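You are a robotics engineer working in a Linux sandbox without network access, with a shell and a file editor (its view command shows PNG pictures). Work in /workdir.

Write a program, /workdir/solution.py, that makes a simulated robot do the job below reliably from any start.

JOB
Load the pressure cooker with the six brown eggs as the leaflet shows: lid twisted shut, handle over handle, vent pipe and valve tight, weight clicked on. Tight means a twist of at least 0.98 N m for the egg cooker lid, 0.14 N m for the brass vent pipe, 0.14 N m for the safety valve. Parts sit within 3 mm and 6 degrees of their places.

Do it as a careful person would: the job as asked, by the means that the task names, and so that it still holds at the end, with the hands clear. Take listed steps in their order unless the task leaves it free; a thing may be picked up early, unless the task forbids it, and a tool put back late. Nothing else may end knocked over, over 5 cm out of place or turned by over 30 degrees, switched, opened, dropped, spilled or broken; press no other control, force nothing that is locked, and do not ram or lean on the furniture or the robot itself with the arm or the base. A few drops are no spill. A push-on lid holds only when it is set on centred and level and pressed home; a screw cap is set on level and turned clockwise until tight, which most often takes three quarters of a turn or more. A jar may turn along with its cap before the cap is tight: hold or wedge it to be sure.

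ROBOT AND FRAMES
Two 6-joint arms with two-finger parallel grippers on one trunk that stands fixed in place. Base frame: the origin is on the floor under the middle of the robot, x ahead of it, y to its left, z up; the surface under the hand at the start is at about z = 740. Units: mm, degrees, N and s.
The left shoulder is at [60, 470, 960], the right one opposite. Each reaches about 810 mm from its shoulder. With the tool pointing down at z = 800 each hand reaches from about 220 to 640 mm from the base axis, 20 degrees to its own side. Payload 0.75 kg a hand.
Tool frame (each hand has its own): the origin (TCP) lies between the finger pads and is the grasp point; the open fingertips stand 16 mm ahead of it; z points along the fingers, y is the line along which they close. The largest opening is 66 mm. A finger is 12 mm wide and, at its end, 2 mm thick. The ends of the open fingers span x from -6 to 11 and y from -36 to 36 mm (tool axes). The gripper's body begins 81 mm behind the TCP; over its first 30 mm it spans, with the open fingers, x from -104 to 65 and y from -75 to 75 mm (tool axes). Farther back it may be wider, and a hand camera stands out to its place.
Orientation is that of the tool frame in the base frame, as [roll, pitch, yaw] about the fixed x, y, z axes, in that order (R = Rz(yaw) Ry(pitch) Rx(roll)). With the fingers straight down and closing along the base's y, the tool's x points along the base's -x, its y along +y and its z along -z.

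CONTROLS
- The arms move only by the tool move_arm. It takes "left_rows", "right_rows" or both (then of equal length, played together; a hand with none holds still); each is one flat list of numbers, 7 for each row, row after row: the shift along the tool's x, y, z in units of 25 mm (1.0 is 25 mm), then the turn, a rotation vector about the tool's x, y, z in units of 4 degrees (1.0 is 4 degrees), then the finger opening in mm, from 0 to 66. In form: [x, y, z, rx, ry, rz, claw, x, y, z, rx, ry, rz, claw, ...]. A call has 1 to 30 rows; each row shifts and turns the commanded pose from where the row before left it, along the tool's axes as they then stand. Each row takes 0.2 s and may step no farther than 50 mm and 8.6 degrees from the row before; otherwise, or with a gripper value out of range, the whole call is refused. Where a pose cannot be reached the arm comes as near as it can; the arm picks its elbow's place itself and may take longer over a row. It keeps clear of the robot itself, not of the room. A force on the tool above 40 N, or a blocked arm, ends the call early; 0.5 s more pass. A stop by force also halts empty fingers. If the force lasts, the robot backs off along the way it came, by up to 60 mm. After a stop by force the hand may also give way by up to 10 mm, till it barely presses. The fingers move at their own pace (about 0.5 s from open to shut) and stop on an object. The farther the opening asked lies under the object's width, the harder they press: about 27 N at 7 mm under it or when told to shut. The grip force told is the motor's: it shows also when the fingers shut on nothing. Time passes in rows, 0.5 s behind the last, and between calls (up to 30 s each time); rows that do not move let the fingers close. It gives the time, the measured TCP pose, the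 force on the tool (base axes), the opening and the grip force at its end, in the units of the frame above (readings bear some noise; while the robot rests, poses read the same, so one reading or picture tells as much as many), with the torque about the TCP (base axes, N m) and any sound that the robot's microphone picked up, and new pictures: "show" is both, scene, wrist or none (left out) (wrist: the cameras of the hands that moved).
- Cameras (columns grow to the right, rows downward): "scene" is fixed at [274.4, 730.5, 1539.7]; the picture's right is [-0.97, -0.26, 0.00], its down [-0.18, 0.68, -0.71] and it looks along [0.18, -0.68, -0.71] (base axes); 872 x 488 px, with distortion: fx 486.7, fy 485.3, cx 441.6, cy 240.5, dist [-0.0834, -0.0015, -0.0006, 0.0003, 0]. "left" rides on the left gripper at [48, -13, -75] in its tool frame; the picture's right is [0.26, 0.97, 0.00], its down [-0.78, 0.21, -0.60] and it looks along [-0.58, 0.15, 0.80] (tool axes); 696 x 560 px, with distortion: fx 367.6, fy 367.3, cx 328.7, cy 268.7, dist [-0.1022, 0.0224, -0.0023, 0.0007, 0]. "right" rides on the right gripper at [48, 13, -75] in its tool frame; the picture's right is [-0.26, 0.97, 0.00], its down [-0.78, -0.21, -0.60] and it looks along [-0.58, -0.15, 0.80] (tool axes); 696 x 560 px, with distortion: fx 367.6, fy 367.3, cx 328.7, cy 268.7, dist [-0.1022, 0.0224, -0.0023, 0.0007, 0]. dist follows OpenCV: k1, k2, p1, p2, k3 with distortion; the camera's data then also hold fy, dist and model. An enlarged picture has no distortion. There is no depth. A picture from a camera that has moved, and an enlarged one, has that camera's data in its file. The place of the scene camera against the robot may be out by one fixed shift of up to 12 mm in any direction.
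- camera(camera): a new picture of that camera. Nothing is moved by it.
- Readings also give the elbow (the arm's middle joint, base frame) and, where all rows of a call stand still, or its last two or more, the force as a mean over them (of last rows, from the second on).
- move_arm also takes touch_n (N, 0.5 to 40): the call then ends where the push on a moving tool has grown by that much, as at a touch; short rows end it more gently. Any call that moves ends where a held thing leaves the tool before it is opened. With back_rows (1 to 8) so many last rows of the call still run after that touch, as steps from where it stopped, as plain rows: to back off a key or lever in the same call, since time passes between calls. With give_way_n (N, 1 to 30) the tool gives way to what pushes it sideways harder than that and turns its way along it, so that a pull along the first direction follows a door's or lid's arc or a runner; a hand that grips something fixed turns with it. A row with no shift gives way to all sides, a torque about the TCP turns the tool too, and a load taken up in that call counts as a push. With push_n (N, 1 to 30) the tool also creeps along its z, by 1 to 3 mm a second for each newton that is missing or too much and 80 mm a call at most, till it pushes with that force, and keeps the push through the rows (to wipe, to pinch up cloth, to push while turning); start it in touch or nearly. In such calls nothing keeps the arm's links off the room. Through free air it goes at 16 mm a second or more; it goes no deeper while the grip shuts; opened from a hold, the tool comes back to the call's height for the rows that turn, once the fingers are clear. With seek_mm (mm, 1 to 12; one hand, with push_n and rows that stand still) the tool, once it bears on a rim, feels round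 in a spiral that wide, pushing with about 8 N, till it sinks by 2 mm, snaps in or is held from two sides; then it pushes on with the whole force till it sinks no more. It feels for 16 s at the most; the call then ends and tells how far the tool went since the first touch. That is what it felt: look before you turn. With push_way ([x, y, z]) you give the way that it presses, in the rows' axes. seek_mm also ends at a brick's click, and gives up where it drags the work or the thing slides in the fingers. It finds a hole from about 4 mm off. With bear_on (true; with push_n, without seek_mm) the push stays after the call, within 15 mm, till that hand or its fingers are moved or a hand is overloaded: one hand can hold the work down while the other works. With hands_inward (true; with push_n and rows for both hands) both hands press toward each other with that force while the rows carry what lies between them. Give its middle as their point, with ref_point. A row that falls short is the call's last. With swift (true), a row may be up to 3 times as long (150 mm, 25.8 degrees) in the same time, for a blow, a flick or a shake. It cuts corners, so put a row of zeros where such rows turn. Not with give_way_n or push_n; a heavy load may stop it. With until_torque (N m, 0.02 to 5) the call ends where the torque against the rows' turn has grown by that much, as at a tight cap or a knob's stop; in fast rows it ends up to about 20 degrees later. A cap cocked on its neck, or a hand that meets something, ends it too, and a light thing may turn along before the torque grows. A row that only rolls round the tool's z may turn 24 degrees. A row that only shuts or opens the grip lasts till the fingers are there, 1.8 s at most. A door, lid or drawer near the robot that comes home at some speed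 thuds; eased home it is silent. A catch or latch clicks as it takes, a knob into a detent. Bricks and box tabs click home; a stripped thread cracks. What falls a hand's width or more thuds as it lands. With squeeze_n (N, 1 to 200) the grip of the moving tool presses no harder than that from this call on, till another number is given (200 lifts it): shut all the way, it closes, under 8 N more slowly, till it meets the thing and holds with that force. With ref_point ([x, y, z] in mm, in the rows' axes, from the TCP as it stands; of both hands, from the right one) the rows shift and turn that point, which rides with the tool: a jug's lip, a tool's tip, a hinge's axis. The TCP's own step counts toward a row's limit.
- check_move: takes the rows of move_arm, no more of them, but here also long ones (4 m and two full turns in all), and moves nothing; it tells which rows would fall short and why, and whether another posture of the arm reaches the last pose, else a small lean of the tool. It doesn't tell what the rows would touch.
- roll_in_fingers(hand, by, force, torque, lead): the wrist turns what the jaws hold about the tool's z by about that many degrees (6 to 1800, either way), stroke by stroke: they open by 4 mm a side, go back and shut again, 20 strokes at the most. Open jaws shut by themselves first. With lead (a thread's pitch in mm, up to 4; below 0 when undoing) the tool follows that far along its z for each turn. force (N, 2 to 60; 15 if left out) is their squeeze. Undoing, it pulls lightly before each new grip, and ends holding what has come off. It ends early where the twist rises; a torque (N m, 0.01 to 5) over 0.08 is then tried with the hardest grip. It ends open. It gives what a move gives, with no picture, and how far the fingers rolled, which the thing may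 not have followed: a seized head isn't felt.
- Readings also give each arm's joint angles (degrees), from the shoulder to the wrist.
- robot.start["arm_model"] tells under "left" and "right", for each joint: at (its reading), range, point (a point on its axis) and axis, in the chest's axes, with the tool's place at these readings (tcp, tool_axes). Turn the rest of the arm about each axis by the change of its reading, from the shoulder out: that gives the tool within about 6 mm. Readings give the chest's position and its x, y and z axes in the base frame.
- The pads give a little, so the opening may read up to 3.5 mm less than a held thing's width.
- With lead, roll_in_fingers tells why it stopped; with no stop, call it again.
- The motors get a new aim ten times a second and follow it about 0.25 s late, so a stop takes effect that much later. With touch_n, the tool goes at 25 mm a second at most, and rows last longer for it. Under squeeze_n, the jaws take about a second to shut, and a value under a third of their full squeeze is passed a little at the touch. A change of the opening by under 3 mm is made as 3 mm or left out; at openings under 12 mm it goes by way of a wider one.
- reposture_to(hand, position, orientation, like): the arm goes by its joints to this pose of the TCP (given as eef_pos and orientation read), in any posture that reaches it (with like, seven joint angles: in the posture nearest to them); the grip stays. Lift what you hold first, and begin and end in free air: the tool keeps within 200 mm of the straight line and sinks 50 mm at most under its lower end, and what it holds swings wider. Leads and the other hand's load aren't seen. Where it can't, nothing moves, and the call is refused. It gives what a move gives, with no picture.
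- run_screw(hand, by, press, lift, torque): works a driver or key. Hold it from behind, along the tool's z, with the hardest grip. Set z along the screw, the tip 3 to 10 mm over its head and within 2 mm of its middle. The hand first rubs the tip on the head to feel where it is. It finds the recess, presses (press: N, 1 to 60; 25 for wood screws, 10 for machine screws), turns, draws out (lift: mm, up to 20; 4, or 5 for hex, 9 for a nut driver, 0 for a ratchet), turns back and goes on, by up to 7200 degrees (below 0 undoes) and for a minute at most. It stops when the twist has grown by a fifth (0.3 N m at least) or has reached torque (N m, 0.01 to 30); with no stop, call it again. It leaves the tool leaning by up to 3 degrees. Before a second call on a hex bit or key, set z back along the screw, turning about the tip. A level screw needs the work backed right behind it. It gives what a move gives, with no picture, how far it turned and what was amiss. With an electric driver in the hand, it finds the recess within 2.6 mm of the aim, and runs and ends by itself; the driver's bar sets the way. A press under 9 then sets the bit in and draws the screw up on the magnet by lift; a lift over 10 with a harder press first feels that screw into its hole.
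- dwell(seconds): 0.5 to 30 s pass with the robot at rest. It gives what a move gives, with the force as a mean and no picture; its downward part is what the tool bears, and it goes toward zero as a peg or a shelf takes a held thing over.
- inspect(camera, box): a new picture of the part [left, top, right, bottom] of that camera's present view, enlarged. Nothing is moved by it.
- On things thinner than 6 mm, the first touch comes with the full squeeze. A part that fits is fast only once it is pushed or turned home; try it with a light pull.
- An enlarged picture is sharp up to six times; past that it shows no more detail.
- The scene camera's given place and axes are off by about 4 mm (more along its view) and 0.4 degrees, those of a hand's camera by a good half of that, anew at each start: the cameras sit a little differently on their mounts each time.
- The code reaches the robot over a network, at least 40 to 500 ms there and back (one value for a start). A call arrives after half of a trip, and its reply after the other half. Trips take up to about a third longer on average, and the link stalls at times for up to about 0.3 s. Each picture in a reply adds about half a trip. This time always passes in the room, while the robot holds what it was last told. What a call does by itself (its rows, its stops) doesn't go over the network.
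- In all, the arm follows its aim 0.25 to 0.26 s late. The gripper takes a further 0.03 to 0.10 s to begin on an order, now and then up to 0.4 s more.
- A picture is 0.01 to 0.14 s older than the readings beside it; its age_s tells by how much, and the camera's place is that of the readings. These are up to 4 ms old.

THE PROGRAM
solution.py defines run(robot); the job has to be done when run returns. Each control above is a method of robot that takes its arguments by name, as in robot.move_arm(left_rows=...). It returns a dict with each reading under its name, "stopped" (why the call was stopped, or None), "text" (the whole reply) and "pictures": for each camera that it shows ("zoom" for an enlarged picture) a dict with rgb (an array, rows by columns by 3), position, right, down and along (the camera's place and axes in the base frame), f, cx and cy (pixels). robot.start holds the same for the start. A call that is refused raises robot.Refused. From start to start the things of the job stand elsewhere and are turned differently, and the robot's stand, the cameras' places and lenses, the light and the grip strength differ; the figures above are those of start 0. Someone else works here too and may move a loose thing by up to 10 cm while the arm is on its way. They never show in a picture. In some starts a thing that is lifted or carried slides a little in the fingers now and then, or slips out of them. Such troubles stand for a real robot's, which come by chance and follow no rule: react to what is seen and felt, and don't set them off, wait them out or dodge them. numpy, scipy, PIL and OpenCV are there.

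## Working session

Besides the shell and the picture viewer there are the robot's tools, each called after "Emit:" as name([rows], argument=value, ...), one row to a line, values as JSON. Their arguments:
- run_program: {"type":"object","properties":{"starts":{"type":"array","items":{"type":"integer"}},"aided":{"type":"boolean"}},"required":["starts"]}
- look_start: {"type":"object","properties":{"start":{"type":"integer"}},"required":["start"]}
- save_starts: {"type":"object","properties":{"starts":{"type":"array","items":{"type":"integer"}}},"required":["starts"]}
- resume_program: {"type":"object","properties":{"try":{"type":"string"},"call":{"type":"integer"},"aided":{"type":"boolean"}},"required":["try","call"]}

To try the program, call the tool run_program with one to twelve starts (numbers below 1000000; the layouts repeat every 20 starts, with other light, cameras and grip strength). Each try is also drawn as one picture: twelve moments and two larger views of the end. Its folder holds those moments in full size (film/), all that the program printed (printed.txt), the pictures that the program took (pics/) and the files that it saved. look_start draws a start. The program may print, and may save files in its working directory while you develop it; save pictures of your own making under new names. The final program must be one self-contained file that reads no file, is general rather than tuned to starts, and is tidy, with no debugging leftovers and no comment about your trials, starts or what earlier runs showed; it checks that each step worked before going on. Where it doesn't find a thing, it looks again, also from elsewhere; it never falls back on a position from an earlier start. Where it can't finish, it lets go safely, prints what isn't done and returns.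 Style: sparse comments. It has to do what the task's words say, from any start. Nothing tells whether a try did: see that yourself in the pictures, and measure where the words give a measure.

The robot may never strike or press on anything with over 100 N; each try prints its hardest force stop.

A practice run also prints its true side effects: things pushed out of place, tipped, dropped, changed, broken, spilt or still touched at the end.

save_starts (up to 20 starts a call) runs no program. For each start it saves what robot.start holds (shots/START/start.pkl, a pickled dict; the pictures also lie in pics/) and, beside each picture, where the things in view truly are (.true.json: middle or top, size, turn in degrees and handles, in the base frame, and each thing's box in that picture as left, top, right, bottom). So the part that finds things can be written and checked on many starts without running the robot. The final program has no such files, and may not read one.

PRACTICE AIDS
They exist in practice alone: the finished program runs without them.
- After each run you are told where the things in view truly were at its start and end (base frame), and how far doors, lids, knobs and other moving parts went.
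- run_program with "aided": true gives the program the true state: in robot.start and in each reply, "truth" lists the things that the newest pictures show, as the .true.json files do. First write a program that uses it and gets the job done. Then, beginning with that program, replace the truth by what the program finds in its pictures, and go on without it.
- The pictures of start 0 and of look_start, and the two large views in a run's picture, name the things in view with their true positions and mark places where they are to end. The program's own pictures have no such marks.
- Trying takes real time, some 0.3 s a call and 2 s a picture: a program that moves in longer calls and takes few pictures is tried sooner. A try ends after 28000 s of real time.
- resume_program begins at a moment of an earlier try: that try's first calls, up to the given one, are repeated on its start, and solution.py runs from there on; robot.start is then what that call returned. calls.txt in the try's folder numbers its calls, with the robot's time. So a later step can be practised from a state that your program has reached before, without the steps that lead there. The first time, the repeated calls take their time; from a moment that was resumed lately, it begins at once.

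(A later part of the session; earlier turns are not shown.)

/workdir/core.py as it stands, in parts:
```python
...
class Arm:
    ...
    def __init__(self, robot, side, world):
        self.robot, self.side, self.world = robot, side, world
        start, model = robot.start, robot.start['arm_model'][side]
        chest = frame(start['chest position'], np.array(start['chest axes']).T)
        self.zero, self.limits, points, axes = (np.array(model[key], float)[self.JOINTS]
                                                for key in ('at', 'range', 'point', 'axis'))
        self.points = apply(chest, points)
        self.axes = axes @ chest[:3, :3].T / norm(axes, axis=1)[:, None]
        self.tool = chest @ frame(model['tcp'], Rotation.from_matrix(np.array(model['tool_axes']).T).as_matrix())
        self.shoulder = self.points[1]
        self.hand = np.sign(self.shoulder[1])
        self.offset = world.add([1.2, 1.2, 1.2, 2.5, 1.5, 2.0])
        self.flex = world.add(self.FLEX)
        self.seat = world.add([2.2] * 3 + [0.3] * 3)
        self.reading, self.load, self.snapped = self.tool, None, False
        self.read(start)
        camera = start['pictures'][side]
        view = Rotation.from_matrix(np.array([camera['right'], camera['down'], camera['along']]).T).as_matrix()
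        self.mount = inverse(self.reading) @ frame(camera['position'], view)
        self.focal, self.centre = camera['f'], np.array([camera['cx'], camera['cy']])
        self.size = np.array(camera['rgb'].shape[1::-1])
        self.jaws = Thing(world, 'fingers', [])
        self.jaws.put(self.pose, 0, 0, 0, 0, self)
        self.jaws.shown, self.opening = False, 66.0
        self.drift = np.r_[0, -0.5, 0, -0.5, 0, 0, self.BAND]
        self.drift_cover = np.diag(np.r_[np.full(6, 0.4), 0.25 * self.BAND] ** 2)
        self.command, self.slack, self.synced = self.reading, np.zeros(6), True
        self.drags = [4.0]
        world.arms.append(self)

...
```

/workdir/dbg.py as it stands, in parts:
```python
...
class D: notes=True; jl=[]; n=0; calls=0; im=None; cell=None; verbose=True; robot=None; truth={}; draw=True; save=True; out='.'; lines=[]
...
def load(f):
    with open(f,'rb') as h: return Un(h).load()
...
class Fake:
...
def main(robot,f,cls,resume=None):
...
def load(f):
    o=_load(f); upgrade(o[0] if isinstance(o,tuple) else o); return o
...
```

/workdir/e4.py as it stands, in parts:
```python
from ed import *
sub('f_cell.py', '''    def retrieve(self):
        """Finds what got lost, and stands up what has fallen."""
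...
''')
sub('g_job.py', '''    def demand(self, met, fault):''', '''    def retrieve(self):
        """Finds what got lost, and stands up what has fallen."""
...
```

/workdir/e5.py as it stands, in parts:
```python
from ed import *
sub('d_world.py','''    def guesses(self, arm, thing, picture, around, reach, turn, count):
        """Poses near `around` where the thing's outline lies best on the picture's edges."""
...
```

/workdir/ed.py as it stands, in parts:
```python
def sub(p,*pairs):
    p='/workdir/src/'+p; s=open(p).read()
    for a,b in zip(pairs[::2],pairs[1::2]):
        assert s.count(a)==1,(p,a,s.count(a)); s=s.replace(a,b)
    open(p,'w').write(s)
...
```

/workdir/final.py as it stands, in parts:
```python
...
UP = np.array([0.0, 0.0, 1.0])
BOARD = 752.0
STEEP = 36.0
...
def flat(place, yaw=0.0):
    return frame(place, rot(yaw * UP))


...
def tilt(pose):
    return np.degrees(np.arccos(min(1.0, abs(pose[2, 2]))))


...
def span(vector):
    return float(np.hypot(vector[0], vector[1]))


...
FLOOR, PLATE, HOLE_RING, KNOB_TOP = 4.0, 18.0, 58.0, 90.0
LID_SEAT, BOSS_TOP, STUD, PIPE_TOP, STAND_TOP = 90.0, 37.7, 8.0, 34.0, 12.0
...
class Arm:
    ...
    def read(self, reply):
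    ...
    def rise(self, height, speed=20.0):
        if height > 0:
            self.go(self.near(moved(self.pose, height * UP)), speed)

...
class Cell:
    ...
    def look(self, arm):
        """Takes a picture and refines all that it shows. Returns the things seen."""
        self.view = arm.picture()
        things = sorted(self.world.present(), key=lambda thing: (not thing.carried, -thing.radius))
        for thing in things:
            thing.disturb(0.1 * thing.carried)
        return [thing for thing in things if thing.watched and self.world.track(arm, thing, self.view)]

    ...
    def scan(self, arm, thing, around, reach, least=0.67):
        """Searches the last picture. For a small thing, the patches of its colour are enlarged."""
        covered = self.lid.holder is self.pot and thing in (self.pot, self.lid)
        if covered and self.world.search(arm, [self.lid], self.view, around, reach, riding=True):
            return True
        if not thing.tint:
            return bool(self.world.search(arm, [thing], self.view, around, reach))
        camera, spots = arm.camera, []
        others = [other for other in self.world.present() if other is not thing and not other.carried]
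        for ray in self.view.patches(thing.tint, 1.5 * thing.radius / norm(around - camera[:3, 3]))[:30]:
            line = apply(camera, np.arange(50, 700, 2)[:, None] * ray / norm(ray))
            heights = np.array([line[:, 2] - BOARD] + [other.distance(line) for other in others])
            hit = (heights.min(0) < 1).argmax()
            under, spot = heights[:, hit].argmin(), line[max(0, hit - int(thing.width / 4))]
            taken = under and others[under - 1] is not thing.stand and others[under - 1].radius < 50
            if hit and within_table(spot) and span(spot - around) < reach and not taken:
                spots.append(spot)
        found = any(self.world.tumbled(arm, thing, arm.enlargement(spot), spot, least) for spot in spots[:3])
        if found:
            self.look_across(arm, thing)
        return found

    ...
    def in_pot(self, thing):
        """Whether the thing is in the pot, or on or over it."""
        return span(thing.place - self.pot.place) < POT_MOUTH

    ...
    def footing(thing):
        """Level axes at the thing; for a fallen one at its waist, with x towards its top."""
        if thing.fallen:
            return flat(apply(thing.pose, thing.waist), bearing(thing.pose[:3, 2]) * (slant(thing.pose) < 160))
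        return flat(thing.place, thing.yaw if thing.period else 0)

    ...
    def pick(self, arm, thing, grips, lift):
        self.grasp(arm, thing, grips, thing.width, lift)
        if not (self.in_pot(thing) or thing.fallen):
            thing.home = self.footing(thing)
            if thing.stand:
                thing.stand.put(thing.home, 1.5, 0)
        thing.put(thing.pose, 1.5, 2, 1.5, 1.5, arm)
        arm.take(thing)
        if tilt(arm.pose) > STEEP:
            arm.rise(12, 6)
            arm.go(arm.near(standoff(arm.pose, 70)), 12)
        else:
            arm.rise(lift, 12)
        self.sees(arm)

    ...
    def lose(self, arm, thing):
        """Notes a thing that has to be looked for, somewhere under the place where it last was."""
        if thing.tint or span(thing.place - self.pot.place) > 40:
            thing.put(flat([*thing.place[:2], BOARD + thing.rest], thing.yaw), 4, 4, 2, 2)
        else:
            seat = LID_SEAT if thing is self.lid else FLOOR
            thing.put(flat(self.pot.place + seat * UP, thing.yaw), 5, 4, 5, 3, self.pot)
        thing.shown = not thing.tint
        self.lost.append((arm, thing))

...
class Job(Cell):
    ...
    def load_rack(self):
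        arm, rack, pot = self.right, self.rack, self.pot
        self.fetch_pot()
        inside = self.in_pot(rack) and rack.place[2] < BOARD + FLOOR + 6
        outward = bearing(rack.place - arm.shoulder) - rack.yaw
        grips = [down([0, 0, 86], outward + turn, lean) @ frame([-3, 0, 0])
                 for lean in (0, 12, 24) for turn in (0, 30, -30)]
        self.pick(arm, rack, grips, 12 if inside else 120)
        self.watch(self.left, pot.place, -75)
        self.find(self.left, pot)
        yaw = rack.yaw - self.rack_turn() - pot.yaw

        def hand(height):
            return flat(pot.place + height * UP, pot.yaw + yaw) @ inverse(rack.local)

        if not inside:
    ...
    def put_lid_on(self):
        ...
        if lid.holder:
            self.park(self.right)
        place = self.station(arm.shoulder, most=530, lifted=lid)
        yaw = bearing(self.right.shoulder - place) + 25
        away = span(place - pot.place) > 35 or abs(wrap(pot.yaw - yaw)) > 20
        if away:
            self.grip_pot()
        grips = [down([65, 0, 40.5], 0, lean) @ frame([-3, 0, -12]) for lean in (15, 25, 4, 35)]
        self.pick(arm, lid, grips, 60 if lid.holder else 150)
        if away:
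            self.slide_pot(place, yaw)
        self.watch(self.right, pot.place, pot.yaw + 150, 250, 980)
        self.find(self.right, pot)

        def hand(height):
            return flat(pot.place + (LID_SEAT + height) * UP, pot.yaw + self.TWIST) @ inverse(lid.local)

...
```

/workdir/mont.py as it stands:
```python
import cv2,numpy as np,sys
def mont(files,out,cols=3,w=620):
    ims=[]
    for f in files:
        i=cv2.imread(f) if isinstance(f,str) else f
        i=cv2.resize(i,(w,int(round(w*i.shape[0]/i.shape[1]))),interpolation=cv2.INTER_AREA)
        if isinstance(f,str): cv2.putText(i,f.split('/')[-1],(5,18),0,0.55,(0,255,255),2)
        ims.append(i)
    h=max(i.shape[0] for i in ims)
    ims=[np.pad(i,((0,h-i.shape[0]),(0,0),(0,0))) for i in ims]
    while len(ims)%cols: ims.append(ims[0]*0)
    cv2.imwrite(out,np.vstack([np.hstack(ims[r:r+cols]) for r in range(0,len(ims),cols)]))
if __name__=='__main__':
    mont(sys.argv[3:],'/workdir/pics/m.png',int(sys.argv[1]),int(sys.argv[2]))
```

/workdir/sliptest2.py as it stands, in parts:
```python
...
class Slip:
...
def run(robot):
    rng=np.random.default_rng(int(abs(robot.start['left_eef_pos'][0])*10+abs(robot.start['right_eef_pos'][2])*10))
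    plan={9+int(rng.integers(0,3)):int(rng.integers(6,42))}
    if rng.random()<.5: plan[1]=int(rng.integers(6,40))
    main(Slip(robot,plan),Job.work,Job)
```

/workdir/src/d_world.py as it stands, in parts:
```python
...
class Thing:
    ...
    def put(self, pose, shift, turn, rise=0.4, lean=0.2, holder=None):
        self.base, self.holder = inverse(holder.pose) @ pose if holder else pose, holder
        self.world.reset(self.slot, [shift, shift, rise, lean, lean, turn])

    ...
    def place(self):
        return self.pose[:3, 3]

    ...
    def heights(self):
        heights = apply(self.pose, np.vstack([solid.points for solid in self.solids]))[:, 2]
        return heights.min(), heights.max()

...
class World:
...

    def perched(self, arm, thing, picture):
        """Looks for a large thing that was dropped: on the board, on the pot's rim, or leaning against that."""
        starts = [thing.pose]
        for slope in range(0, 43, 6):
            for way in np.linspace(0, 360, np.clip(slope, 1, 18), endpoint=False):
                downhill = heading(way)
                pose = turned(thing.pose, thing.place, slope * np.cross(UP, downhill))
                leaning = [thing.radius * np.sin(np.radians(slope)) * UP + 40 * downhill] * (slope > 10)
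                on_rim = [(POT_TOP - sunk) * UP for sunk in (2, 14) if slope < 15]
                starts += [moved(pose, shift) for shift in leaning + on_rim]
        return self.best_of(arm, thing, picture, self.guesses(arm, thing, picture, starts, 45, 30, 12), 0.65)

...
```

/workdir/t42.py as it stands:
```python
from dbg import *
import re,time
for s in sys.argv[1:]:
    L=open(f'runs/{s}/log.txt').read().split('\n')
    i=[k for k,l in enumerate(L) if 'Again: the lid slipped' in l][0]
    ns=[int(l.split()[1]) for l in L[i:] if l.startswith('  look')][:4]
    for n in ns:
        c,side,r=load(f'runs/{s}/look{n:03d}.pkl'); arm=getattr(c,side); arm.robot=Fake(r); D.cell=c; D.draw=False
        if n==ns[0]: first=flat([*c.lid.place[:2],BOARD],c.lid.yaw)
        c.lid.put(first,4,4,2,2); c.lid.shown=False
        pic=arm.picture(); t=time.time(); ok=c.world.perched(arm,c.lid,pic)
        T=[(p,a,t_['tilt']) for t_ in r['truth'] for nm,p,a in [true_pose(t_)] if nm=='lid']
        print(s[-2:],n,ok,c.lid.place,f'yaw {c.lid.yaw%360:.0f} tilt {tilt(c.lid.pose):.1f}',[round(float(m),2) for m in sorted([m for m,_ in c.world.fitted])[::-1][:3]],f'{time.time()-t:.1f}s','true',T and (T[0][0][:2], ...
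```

```bash
cd /workdir; cat > e6.py <<'E'
from ed import *
sub('d_world.py','''    def perched(self, arm, thing, picture):''','''    def perched(self, arm, thing, picture, least):''','''starts, 45, 30, 12), 0.65)''','''starts, 45, 30, 12), least)''')
sub('f_cell.py','''        if not thing.tint:
            return bool(''','''        if not thing.tint and not thing.shown:
            return self.world.perched(arm, thing, self.view, least + 0.07)
        if not thing.tint:
            return bool(''',
'''            taken = under and others[under - 1] is not thing.stand and others[under - 1].radius < 50
''','''            taken = under and others[under - 1] is not (thing.stand or self.pipe) and others[under - 1].radius < 50
''','''        """Level axes at the thing; for a fallen one at its waist, with x towards its top."""
''','''        """Level axes at the thing, or a perched one's own; for a fallen one at its waist, x towards its top."""
        if not thing.tint and tilt(thing.pose) > 3:
            return thing.pose
''','''        if not (self.in_pot(thing) or thing.fallen):
''','''        if not (self.in_pot(thing) or thing.fallen or tilt(self.footing(thing)) > 1):
''','''        if tilt(arm.pose) > STEEP:
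            arm.rise(12, 6)''','''        if tilt(arm.pose) > STEEP and thing.tint:
            arm.rise(12, 6)''','''        if thing.tint or span(thing.place - self.pot.place) > 40:
            thing.put(flat([*thing.place[:2], BOARD + thing.rest], thing.yaw), 4, 4, 2, 2)
        else:
            seat = LID_SEAT if thing is self.lid else FLOOR
            thing.put(flat(self.pot.place + seat * UP, thing.yaw), 5, 4, 5, 3, self.pot)
        thing.shown = not thing.tint
''','''        thing.put(flat([*thing.place[:2], BOARD + thing.rest], thing.yaw), 4, 4, 2, 2)
        thing.shown = False
''')
sub('g_job.py','''12 if inside else 120)''','''12 if inside else BOARD + 120 - rack.place[2])''',
'''60 if lid.holder else 150)''','''BOARD + 150 - lid.heights()[0])''')
E
python3 e6.py; python3 build.py; python3 lint.py; awk 'length>120' final.py
cat > t43.py <<'E'
from dbg import *
s='064_start66'
L=open(f'runs/{s}/log.txt').read().split('\n')
i=[k for k,l in enumerate(L) if 'Again: the weight slipped' in l][0]
ls=[l for l in L[i:] if l.startswith('  look')][:22]
for l in ls:
    if 'zoom' in l: continue
    n=int(l.split()[1]); c,side,r=load(f'runs/{s}/look{n:03d}.pkl'); arm=getattr(c,side); arm.robot=Fake(r); D.cell=c; D.draw=False; D.verbose=False
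    c.look(arm); spots=[]
    c.world.tumbled=lambda a,t,p,spot,least: spots.append(spot); arm.enlargement=lambda s:None
    c.scan(arm,c.weight,c.weight.place,180)
    print(n,l.split('[')[1][:4],np.round(spots).tolist(),'pipe',c.pipe.place)
E
python3 t43.py
```

```text
once: ['run']
edges {'eye'}
attr never read set()
1956 lines
106 679] [[421.0, 206.0, 846.0], [457.0, 202.0, 845.0], [453.0, 73.0, 881.0]] pipe [427.5  89.4 879.7]
110 684] [[432.0, 86.0, 903.0], [412.0, -53.0, 888.0], [401.0, -20.0, 846.0]] pipe [427.5  89.5 879.7]
114 689] [[264.0, 113.0, 762.0], [433.0, 97.0, 920.0], [412.0, -62.0, 886.0]] pipe [427.5  89.5 879.7]
118 694] [[418.0, 205.0, 845.0], [413.0, 48.0, 892.0], [457.0, 51.0, 878.0]] pipe [427.6  89.4 879.7]
122 699] [[425.0, 82.0, 918.0], [297.0, 19.0, 764.0], [416.0, 34.0, 906.0]] pipe [427.5  89.4 879.7]
126 705] [[469.0, 198.0, 845.0], [436.0, 93.0, 919.0], [436.0, 43.0, 898.0]] pipe [427.5  89.4 879.7]
```

```bash
cd /workdir; python3 - <<'E'
import json,numpy as np
keys=[]
for s in (60,62,65,66,68,70):
    keys.append([round(v) for v in json.load(open(f'runs/064_start{s}/pics/000_left.json'))['position']])
s=open('sliptest2.py').read()
s=s.replace("    main(Slip(robot,plan)",f"""    here=np.array(robot.start['pictures']['left']['position'])
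    if min(norm(here-k) for k in {keys})>1.5: plan={{2:int(rng.integers(15,28))}}; Job.upto=3
    else: Job.upto=11 if 1 in plan else None
    main(Slip(robot,plan)""")
open('sliptest3.py','w').write(s); print(keys)
E
cp sliptest3.py solution.py
```

```text
[[238, 31, 1135], [301, 39, 1075], [304, 13, 1074], [233, 61, 1148], [237, 32, 1135], [294, 76, 1076]]
```

Emit:
run_program(starts=[60,62,66,68,70,71,73,74,75], aided=true)

```text
start 60: the program ran to its end; ended at 609 s after 526 calls; force stops 0; side effects: none; picture: runs/065_start60/film.png
truly, at the start (base frame, mm): egg rack middle [570.0, -275.0, 797.0], turned -90.0 degrees; brown egg middle [433.0, -270.0, 785.0], turned -90.0 degrees; brown egg middle [433.0, -335.0, 785.0], turned -90.0 degrees; brown egg middle [433.0, -400.0, 785.0], turned -90.0 degrees; brown egg middle [371.0, -270.0, 785.0], turned -90.0 degrees; brown egg middle [371.0, -335.0, 785.0], turned -90.0 degrees; brown egg middle [371.0, -400.0, 785.0], turned -90.0 degrees; egg cooker lid middle [502.0, 236.0, 779.0], turned -55.0 degrees; brass vent pipe middle [380.0, 370.0, 777.0], turned -90.0 degrees; safety valve middle [380.0, 305.0, 768.0], turned -90.0 degrees; whistle weight middle [380.0, 240.0, 770.0], turned -90.0 degrees; egg cooker pot middle [508.0, -51.0, 802.0], turned -50.0 degrees; cooker parts board middle [500.0, -20.0, 754.0], turned -90.0 degrees
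truly, at the end (base frame, mm): egg cooker lid middle [417.0, 28.0, 869.0], turned -9.0 degrees
[409] DROP lid 1 at [450.7, 21.6, 939.0] [([446.0, 28.0, 870.0], 0)]
[410] Again: the lid slipped out
step 10 done at t=532/532 attempt 1
step 11 done at t=592/592 attempt 0
calls 526 looks 86 cpu 48 wall 776

start 62: the program ran to its end; ended at 682 s after 536 calls; force stops 0; side effects: none; picture: runs/065_start62/film.png
truly, at the start (base frame, mm): egg rack middle [570.0, -275.0, 797.0], turned -90.0 degrees; brown egg middle [433.0, -270.0, 785.0], turned -90.0 degrees; brown egg middle [433.0, -335.0, 785.0], turned -90.0 degrees; brown egg middle [433.0, -400.0, 785.0], turned -90.0 degrees; brown egg middle [371.0, -270.0, 785.0], turned -90.0 degrees; brown egg middle [371.0, -335.0, 785.0], turned -90.0 degrees; brown egg middle [371.0, -400.0, 785.0], turned -90.0 degrees; egg cooker lid middle [502.0, 236.0, 779.0], turned -55.0 degrees; brass vent pipe middle [380.0, 370.0, 777.0], turned -90.0 degrees; safety valve middle [380.0, 305.0, 768.0], turned -90.0 degrees; whistle weight middle [380.0, 240.0, 770.0], turned -90.0 degrees; egg cooker pot middle [508.0, -51.0, 802.0], turned -50.0 degrees; cooker parts board middle [500.0, -20.0, 754.0], turned -90.0 degrees
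truly, at the end (base frame, mm): egg cooker lid middle [417.0, 30.0, 869.0], turned -9.0 degrees; brass vent pipe middle [380.0, 370.0, 777.0], turned -90.0 degrees; safety valve middle [380.0, 305.0, 768.0], turned -90.0 degrees; whistle weight middle [380.0, 240.0, 770.0], turned -90.0 degrees
[416] DROP lid 1 at [456.8, 66.0, 968.6] [([462.0, 97.0, 880.0], 8)]
[417] Again: the lid slipped out
step 10 done at t=598/598 attempt 1
step 11 done at t=665/665 attempt 0
calls 536 looks 89 cpu 52 wall 834

start 66: the program ran to its end; ended at 1429 s after 1108 calls; force stops 0; side effects: pc weight on the floor; picture: runs/065_start66/film.png
truly, at the start (base frame, mm): egg rack middle [570.0, -275.0, 797.0], turned -90.0 degrees; brown egg middle [433.0, -270.0, 785.0], turned -90.0 degrees; brown egg middle [433.0, -335.0, 785.0], turned -90.0 degrees; brown egg middle [433.0, -400.0, 785.0], turned -90.0 degrees; brown egg middle [371.0, -270.0, 785.0], turned -90.0 degrees; brown egg middle [371.0, -335.0, 785.0], turned -90.0 degrees; brown egg middle [371.0, -400.0, 785.0], turned -90.0 degrees; egg cooker lid middle [502.0, 237.0, 779.0], turned -55.0 degrees; brass vent pipe middle [380.0, 370.0, 777.0], turned -90.0 degrees; safety valve middle [380.0, 305.0, 768.0], turned -90.0 degrees; whistle weight middle [380.0, 240.0, 770.0], turned -90.0 degrees; egg cooker pot middle [508.0, -51.0, 802.0], turned -50.0 degrees; cooker parts board middle [500.0, -20.0, 754.0], turned -90.0 degrees
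truly, at the end (base frame, mm): egg cooker lid middle [423.0, -123.0, 869.0], turned -50.0 degrees; brass vent pipe middle [468.0, -86.0, 893.0], turned -50.0 degrees; safety valve middle [513.0, -48.0, 884.0], turned -45.0 degrees; egg cooker pot middle [430.0, -116.0, 802.0], turned -51.0 degrees
[566] twists [0.0, 0.0, 0.18, 0.22, 0.1, 0.15, 0.19, 0.23, 0.22] 22.0
[643] twists [0.0, 0.0, 0.22, 0.24] 22.3
[670] DROP weight 11 at [431.4, 93.0, 984.6] [([-115.0, 1438.0, 25.0], 125)]
[671] Again: the weight slipped out
[1011] lay down 85.35176209385278 29.999999999999993 34.648237906147216 [552.9 216.7 765.6] 60
[1103] Stopped: the weight cannot be found. Not done: clicking the weight on
calls 1108 looks 381 cpu 255 wall 1785

start 68: the program ran to its end; ended at 802 s after 526 calls; force stops 0; side effects: none; picture: runs/065_start68/film.png
truly, at the start (base frame, mm): egg rack middle [570.0, -275.0, 797.0], turned -90.0 degrees; brown egg middle [433.0, -270.0, 785.0], turned -90.0 degrees; brown egg middle [433.0, -335.0, 785.0], turned -90.0 degrees; brown egg middle [433.0, -400.0, 785.0], turned -90.0 degrees; brown egg middle [371.0, -270.0, 785.0], turned -90.0 degrees; brown egg middle [371.0, -335.0, 785.0], turned -90.0 degrees; brown egg middle [371.0, -400.0, 785.0], turned -90.0 degrees; egg cooker lid middle [502.0, 236.0, 779.0], turned -55.0 degrees; brass vent pipe middle [380.0, 370.0, 777.0], turned -90.0 degrees; safety valve middle [380.0, 305.0, 768.0], turned -90.0 degrees; whistle weight middle [380.0, 240.0, 770.0], turned -90.0 degrees; egg cooker pot middle [508.0, -51.0, 802.0], turned -50.0 degrees; cooker parts board middle [500.0, -20.0, 754.0], turned -90.0 degrees
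truly, at the end (base frame, mm): egg cooker lid middle [431.0, 24.0, 869.0], turned -9.0 degrees; brass vent pipe middle [380.0, 370.0, 777.0], turned -90.0 degrees; safety valve middle [380.0, 305.0, 768.0], turned -90.0 degrees; whistle weight middle [380.0, 240.0, 770.0], turned -90.0 degrees
[410] DROP lid 1 at [477.5, 108.4, 967.0] [([509.0, 185.0, 860.0], 31)]
[411] Again: the lid slipped out
step 10 done at t=699/699 attempt 1
step 11 done at t=783/783 attempt 0
calls 526 looks 86 cpu 44 wall 928

start 70: the program ran to its end; ended at 694 s after 525 calls; force stops 0; side effects: none; picture: runs/065_start70/film.png
truly, at the start (base frame, mm): egg rack middle [570.0, -275.0, 797.0], turned -90.0 degrees; brown egg middle [433.0, -270.0, 785.0], turned -90.0 degrees; brown egg middle [433.0, -335.0, 785.0], turned -90.0 degrees; brown egg middle [433.0, -400.0, 785.0], turned -90.0 degrees; brown egg middle [371.0, -270.0, 785.0], turned -90.0 degrees; brown egg middle [371.0, -335.0, 785.0], turned -90.0 degrees; brown egg middle [371.0, -400.0, 785.0], turned -90.0 degrees; egg cooker lid middle [502.0, 236.0, 779.0], turned -55.0 degrees; brass vent pipe middle [380.0, 370.0, 777.0], turned -90.0 degrees; safety valve middle [380.0, 305.0, 768.0], turned -90.0 degrees; whistle weight middle [380.0, 240.0, 770.0], turned -90.0 degrees; egg cooker pot middle [508.0, -51.0, 802.0], turned -50.0 degrees; cooker parts board middle [500.0, -20.0, 754.0], turned -90.0 degrees
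truly, at the end (base frame, mm): egg cooker lid middle [424.0, 24.0, 869.0], turned -10.0 degrees; brass vent pipe middle [380.0, 370.0, 777.0], turned -90.0 degrees; safety valve middle [380.0, 305.0, 768.0], turned -90.0 degrees
[405] DROP lid 1 at [482.6, 145.2, 962.5] [([494.0, 192.0, 860.0], 31)]
[406] Again: the lid slipped out
step 10 done at t=606/606 attempt 1
step 11 done at t=677/677 attempt 0
calls 525 looks 86 cpu 47 wall 847

start 71: the program ran to its end; ended at 324 s after 218 calls; force stops 0; side effects: none; picture: runs/065_start71/film.png
truly, at the start (base frame, mm): egg rack middle [570.0, -275.0, 797.0], turned -90.0 degrees; brown egg middle [433.0, -270.0, 785.0], turned -90.0 degrees; brown egg middle [433.0, -335.0, 785.0], turned -90.0 degrees; brown egg middle [433.0, -400.0, 785.0], turned -90.0 degrees; brown egg middle [371.0, -270.0, 785.0], turned -90.0 degrees; brown egg middle [371.0, -335.0, 785.0], turned -90.0 degrees; brown egg middle [371.0, -400.0, 785.0], turned -90.0 degrees; egg cooker lid middle [502.0, 236.0, 779.0], turned -55.0 degrees; brass vent pipe middle [380.0, 370.0, 777.0], turned -90.0 degrees; safety valve middle [380.0, 305.0, 768.0], turned -90.0 degrees; whistle weight middle [380.0, 240.0, 770.0], turned -90.0 degrees; egg cooker pot middle [508.0, -51.0, 802.0], turned -50.0 degrees; cooker parts board middle [500.0, -20.0, 754.0], turned -90.0 degrees
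truly, at the end (base frame, mm): egg rack middle [557.0, -235.0, 835.0], turned -93.0 degrees; brown egg middle [433.0, -270.0, 785.0], turned -90.0 degrees; brown egg middle [433.0, -335.0, 785.0], turned -90.0 degrees; brown egg middle [433.0, -400.0, 785.0], turned -90.0 degrees; brown egg middle [371.0, -270.0, 785.0], turned -90.0 degrees; brown egg middle [371.0, -335.0, 785.0], turned -90.0 degrees; brown egg middle [371.0, -400.0, 785.0], turned -90.0 degrees; egg cooker lid middle [502.0, 236.0, 779.0], turned -55.0 degrees; brass vent pipe middle [380.0, 370.0, 777.0], turned -90.0 degrees; safety valve middle [380.0, 305.0, 768.0], turned -90.0 degrees; whistle weight middle [380.0, 240.0, 770.0], turned -90.0 degrees; egg cooker pot middle [407.0, -133.0, 802.0], turned -52.0 degrees
[59] DROP rack 2 at [527.9, -208.4, 962.6] [([543.0, -251.0, 838.0], 41)]
[60] Again: the rack slipped out
[107] Again: the hand does not get to the rack
[149] Again: the hand does not get to the rack
[167] Again: the grip on the rack missed
[213] Stopped: the rack cannot be found. Not done: the rack into the pot, egg 1 into the rack
calls 218 looks 56 cpu 37 wall 337

start 73: the program ran to its end; ended at 228 s after 137 calls; force stops 0; side effects: none; picture: runs/065_start73/film.png
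truly, at the start (base frame, mm): egg rack middle [570.0, -275.0, 797.0], turned -90.0 degrees; brown egg middle [433.0, -270.0, 785.0], turned -90.0 degrees; brown egg middle [433.0, -335.0, 785.0], turned -90.0 degrees; brown egg middle [433.0, -400.0, 785.0], turned -90.0 degrees; brown egg middle [371.0, -270.0, 785.0], turned -90.0 degrees; brown egg middle [371.0, -335.0, 785.0], turned -90.0 degrees; brown egg middle [371.0, -400.0, 785.0], turned -90.0 degrees; egg cooker lid middle [502.0, 236.0, 779.0], turned -55.0 degrees; brass vent pipe middle [380.0, 370.0, 777.0], turned -90.0 degrees; safety valve middle [380.0, 305.0, 768.0], turned -90.0 degrees; whistle weight middle [380.0, 240.0, 770.0], turned -90.0 degrees; egg cooker pot middle [508.0, -51.0, 802.0], turned -50.0 degrees; cooker parts board middle [500.0, -20.0, 754.0], turned -90.0 degrees
truly, at the end (base frame, mm): egg rack middle [578.0, -247.0, 829.0], turned -101.0 degrees; brown egg middle [433.0, -270.0, 785.0], turned -90.0 degrees; brown egg middle [433.0, -335.0, 785.0], turned -90.0 degrees; brown egg middle [433.0, -400.0, 785.0], turned -90.0 degrees; brown egg middle [371.0, -270.0, 785.0], turned -90.0 degrees; brown egg middle [371.0, -335.0, 785.0], turned -90.0 degrees; brown egg middle [371.0, -400.0, 785.0], turned -90.0 degrees; egg cooker lid middle [502.0, 236.0, 779.0], turned -55.0 degrees; brass vent pipe middle [380.0, 370.0, 777.0], turned -90.0 degrees; safety valve middle [380.0, 305.0, 768.0], turned -90.0 degrees; egg cooker pot middle [411.0, -147.0, 802.0], turned -46.0 degrees
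[60] DROP rack 2 at [543.9, -232.7, 957.2] [([557.0, -261.0, 839.0], 40)]
[61] Again: the rack slipped out
[132] Stopped: the rack cannot be found. Not done: the rack into the pot, egg 1 into the rack
calls 137 looks 40 cpu 29 wall 240

start 74: the program ran to its end; ended at 194 s after 155 calls; force stops 0; side effects: none; picture: runs/065_start74/film.png
truly, at the start (base frame, mm): egg rack middle [570.0, -275.0, 797.0], turned -90.0 degrees; brown egg middle [433.0, -270.0, 785.0], turned -90.0 degrees; brown egg middle [433.0, -335.0, 785.0], turned -90.0 degrees; brown egg middle [433.0, -400.0, 785.0], turned -90.0 degrees; brown egg middle [371.0, -270.0, 785.0], turned -90.0 degrees; brown egg middle [371.0, -335.0, 785.0], turned -90.0 degrees; brown egg middle [371.0, -400.0, 785.0], turned -90.0 degrees; egg cooker lid middle [502.0, 236.0, 779.0], turned -55.0 degrees; brass vent pipe middle [380.0, 370.0, 777.0], turned -90.0 degrees; safety valve middle [380.0, 305.0, 768.0], turned -90.0 degrees; whistle weight middle [380.0, 240.0, 770.0], turned -90.0 degrees; egg cooker pot middle [508.0, -51.0, 802.0], turned -50.0 degrees; cooker parts board middle [500.0, -20.0, 754.0], turned -90.0 degrees
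truly, at the end (base frame, mm): egg rack middle [449.0, -119.0, 801.0], turned -103.0 degrees; brown egg middle [435.0, -175.0, 791.0], turned 40.0 degrees; brown egg middle [433.0, -335.0, 785.0], turned -90.0 degrees; brown egg middle [433.0, -400.0, 785.0], turned -90.0 degrees; brown egg middle [371.0, -270.0, 785.0], turned -90.0 degrees; brown egg middle [371.0, -335.0, 785.0], turned -90.0 degrees; brown egg middle [371.0, -400.0, 785.0], turned -90.0 degrees; egg cooker lid middle [502.0, 236.0, 779.0], turned -55.0 degrees; safety valve middle [380.0, 305.0, 768.0], turned -90.0 degrees; whistle weight middle [380.0, 240.0, 770.0], turned -90.0 degrees; egg cooker pot middle [417.0, -154.0, 802.0], turned -43.0 degrees
[64] DROP rack 2 at [453.2, -115.7, 960.2] [([451.0, -116.0, 801.0], 0)]
[65] Again: the rack slipped out
step 2 done at t=138/138 attempt 1
step 3 done at t=182/182 attempt 0
calls 155 looks 31 cpu 18 wall 221

start 75: the program ran to its end; ended at 203 s after 156 calls; force stops 0; side effects: none; picture: runs/065_start75/film.png
truly, at the start (base frame, mm): egg rack middle [570.0, -275.0, 797.0], turned -90.0 degrees; brown egg middle [433.0, -270.0, 785.0], turned -90.0 degrees; brown egg middle [433.0, -335.0, 785.0], turned -90.0 degrees; brown egg middle [433.0, -400.0, 785.0], turned -90.0 degrees; brown egg middle [371.0, -270.0, 785.0], turned -90.0 degrees; brown egg middle [371.0, -335.0, 785.0], turned -90.0 degrees; brown egg middle [371.0, -400.0, 785.0], turned -90.0 degrees; egg cooker lid middle [502.0, 236.0, 779.0], turned -55.0 degrees; brass vent pipe middle [380.0, 370.0, 777.0], turned -90.0 degrees; safety valve middle [380.0, 305.0, 768.0], turned -90.0 degrees; whistle weight middle [380.0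, 240.0, 770.0], turned -90.0 degrees; egg cooker pot middle [508.0, -51.0, 802.0], turned -50.0 degrees; cooker parts board middle [500.0, -20.0, 754.0], turned -90.0 degrees
truly, at the end (base frame, mm): egg rack middle [444.0, -107.0, 801.0], turned -109.0 degrees; brown egg middle [425.0, -162.0, 791.0], turned 27.0 degrees; brown egg middle [433.0, -335.0, 785.0], turned -90.0 degrees; brown egg middle [433.0, -400.0, 785.0], turned -90.0 degrees; brown egg middle [371.0, -270.0, 785.0], turned -90.0 degrees; brown egg middle [371.0, -335.0, 785.0], turned -90.0 degrees; brown egg middle [371.0, -400.0, 785.0], turned -90.0 degrees; egg cooker lid middle [502.0, 236.0, 779.0], turned -55.0 degrees; brass vent pipe middle [380.0, 370.0, 777.0], turned -90.0 degrees; safety valve middle [380.0, 305.0, 768.0], turned -90.0 degrees; whistle weight middle [380.0, 240.0, 770.0], turned -90.0 degrees; egg cooker pot middle [408.0, -139.0, 802.0], turned -49.0 degrees
[60] DROP rack 2 at [455.4, -118.2, 972.1] [([447.0, -104.0, 801.0], 0)]
[61] Again: the rack slipped out
step 2 done at t=145/145 attempt 1
step 3 done at t=191/191 attempt 0
calls 156 looks 29 cpu 17 wall 226
```

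```bash
cd /workdir; cp -r src src_ctx13c
for s in 71 73; do n=$(grep -n "rack slipped" runs/065_start$s/log.txt | head -1 | cut -d: -f1); tail -n +$n runs/065_start$s/log.txt | grep -o "S:\(NO \)\?rack[^;]*\|NOTE found.*\|Again.*" | sed 's/axis.*merits/m/' | cut -c1-130 | head -7; done
f(){ n=$(grep -n "slipped out" runs/065_start$1/log.txt | head -1 | cut -d: -f1); k=$(tail -n +$n runs/065_start$1/log.txt | grep "^  look" | sed -n "$2p" | awk '{print $2}'); printf "runs/065_start$1/look%03d.jpg" $k; }
python3 mont.py 3 520 $(f 71 1) $(f 71 3) $(f 73 1)
```

```text
Again: the rack slipped out
S:rack 0.90/0/241 [ 526.2 -228.2  803.7] 19.2 t41.1 m [0.9, 0.9, 0.37, 0.36, 0.31]
NOTE found: rack est [ 526.2 -228.2  803.7] yaw 19.2 tilt 41.1 [  8.4 -36.7] | true [ 543. -251.  729.] yaw 256 tilt 41 z [729.0, 
Again: the hand does not get to the rack
Again: the hand does not get to the rack
Again: the grip on the rack missed
S:NO rack 0.40/0/41 [ 588.2 -219.1  752. ] 22.0
Again: the rack slipped out
S:rack 0.86/0/233 [ 538.7 -233.6  803.5] 34.5 t40.2 m [0.86, 0.86, 0.35, 0.31, 0.27]
NOTE found: rack est [ 538.7 -233.6  803.5] yaw 334.5 tilt 40.2 [ 18.1 -32.2] | true [ 557. -261.  726.] yaw 260 tilt 40 z [726.0,
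S:NO rack 0.43/0/22 [ 246.3 -158.6  752. ] 47.2
S:NO rack 0.36/0/33 [ 612.9 -221.9  752. ] 16.3
```

View /workdir/pics/m.png

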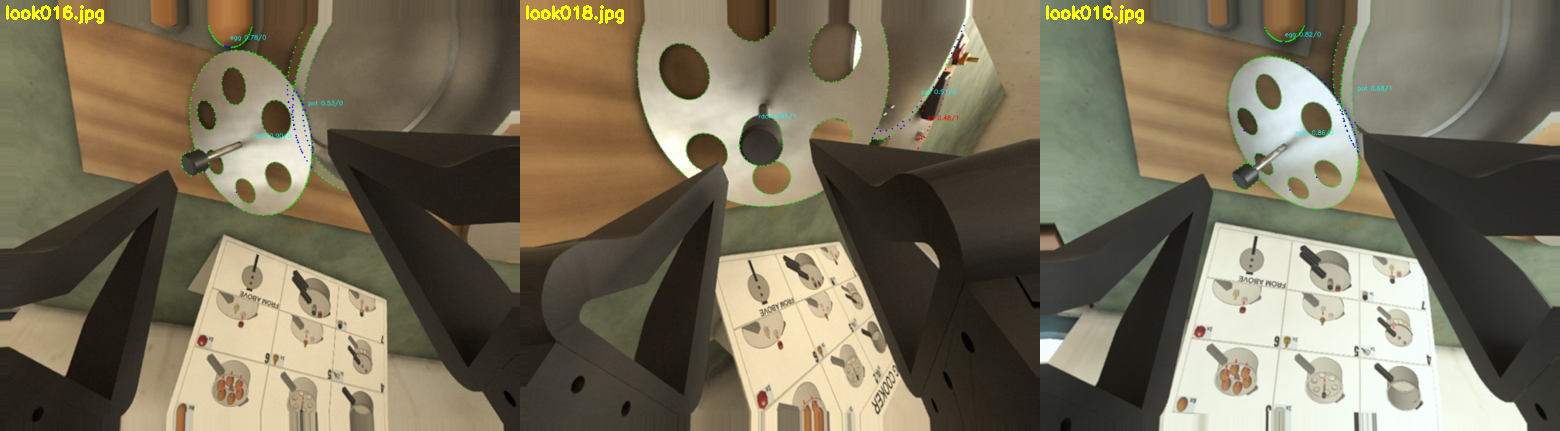

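```bash
cd /workdir; ls; wc -l src/*.py
```

```text
__pycache__
a.txt
b.txt
ba.pkl
ba.py
ba2.pkl
ba2.py
build.py
core.py
core_old.py
crop.py
crop2.py
dbg.py
dev.py
droptest.py
e1.py
e2.py
e3.py
e4.py
e5.py
e6.py
ed.py
eggtest.py
faketest.py
fallback047.py
fallback060.py
final.py
fing.pkl
fing.py
fm.py
geo.py
jl.py
jt.py
lidx.py
lint.py
mont.py
n1.pkl
n1a.pkl
n2.pkl
n2a.pkl
old_sol031.py
pics
res.sh
runs
s1.pkl
s2.pkl
shapefit.py
shots
sliptest.py
sliptest2.py
sliptest3.py
solution.py
src
src_ctx11
src_ctx12
src_ctx13
src_ctx13b
src_ctx13c
src_ctx5
src_ctx7a
src_ctx8
src_ctx9
st.pkl
start0
t1.py
t10.py
t11.py
t12.py
t13.py
t14.py
t15.py
t16.py
t17.py
t18.py
t19.py
t2.py
t20.py
t21.py
t22.py
t23.py
t24.py
t25.py
t26.npy
t26.py
t27.py
t28.pkl
t28.py
t29.py
t3.py
t30.py
t31.py
t32.py
t33.py
t34.py
t35.py
t36.py
t37.py
t38.py
t39.py
t4.py
t40.py
t41.py
t42.py
t43.py
t5.py
t6.py
t7.py
t8.py
t9.py
v1.py
v2.py
whole.py
  132 src/a_base.py
  154 src/b_shapes.py
   86 src/c_picture.py
  371 src/d_world.py
  329 src/e_arm.py
  378 src/f_cell.py
  553 src/g_job.py
    4 src/z_run.py
 2007 total
```

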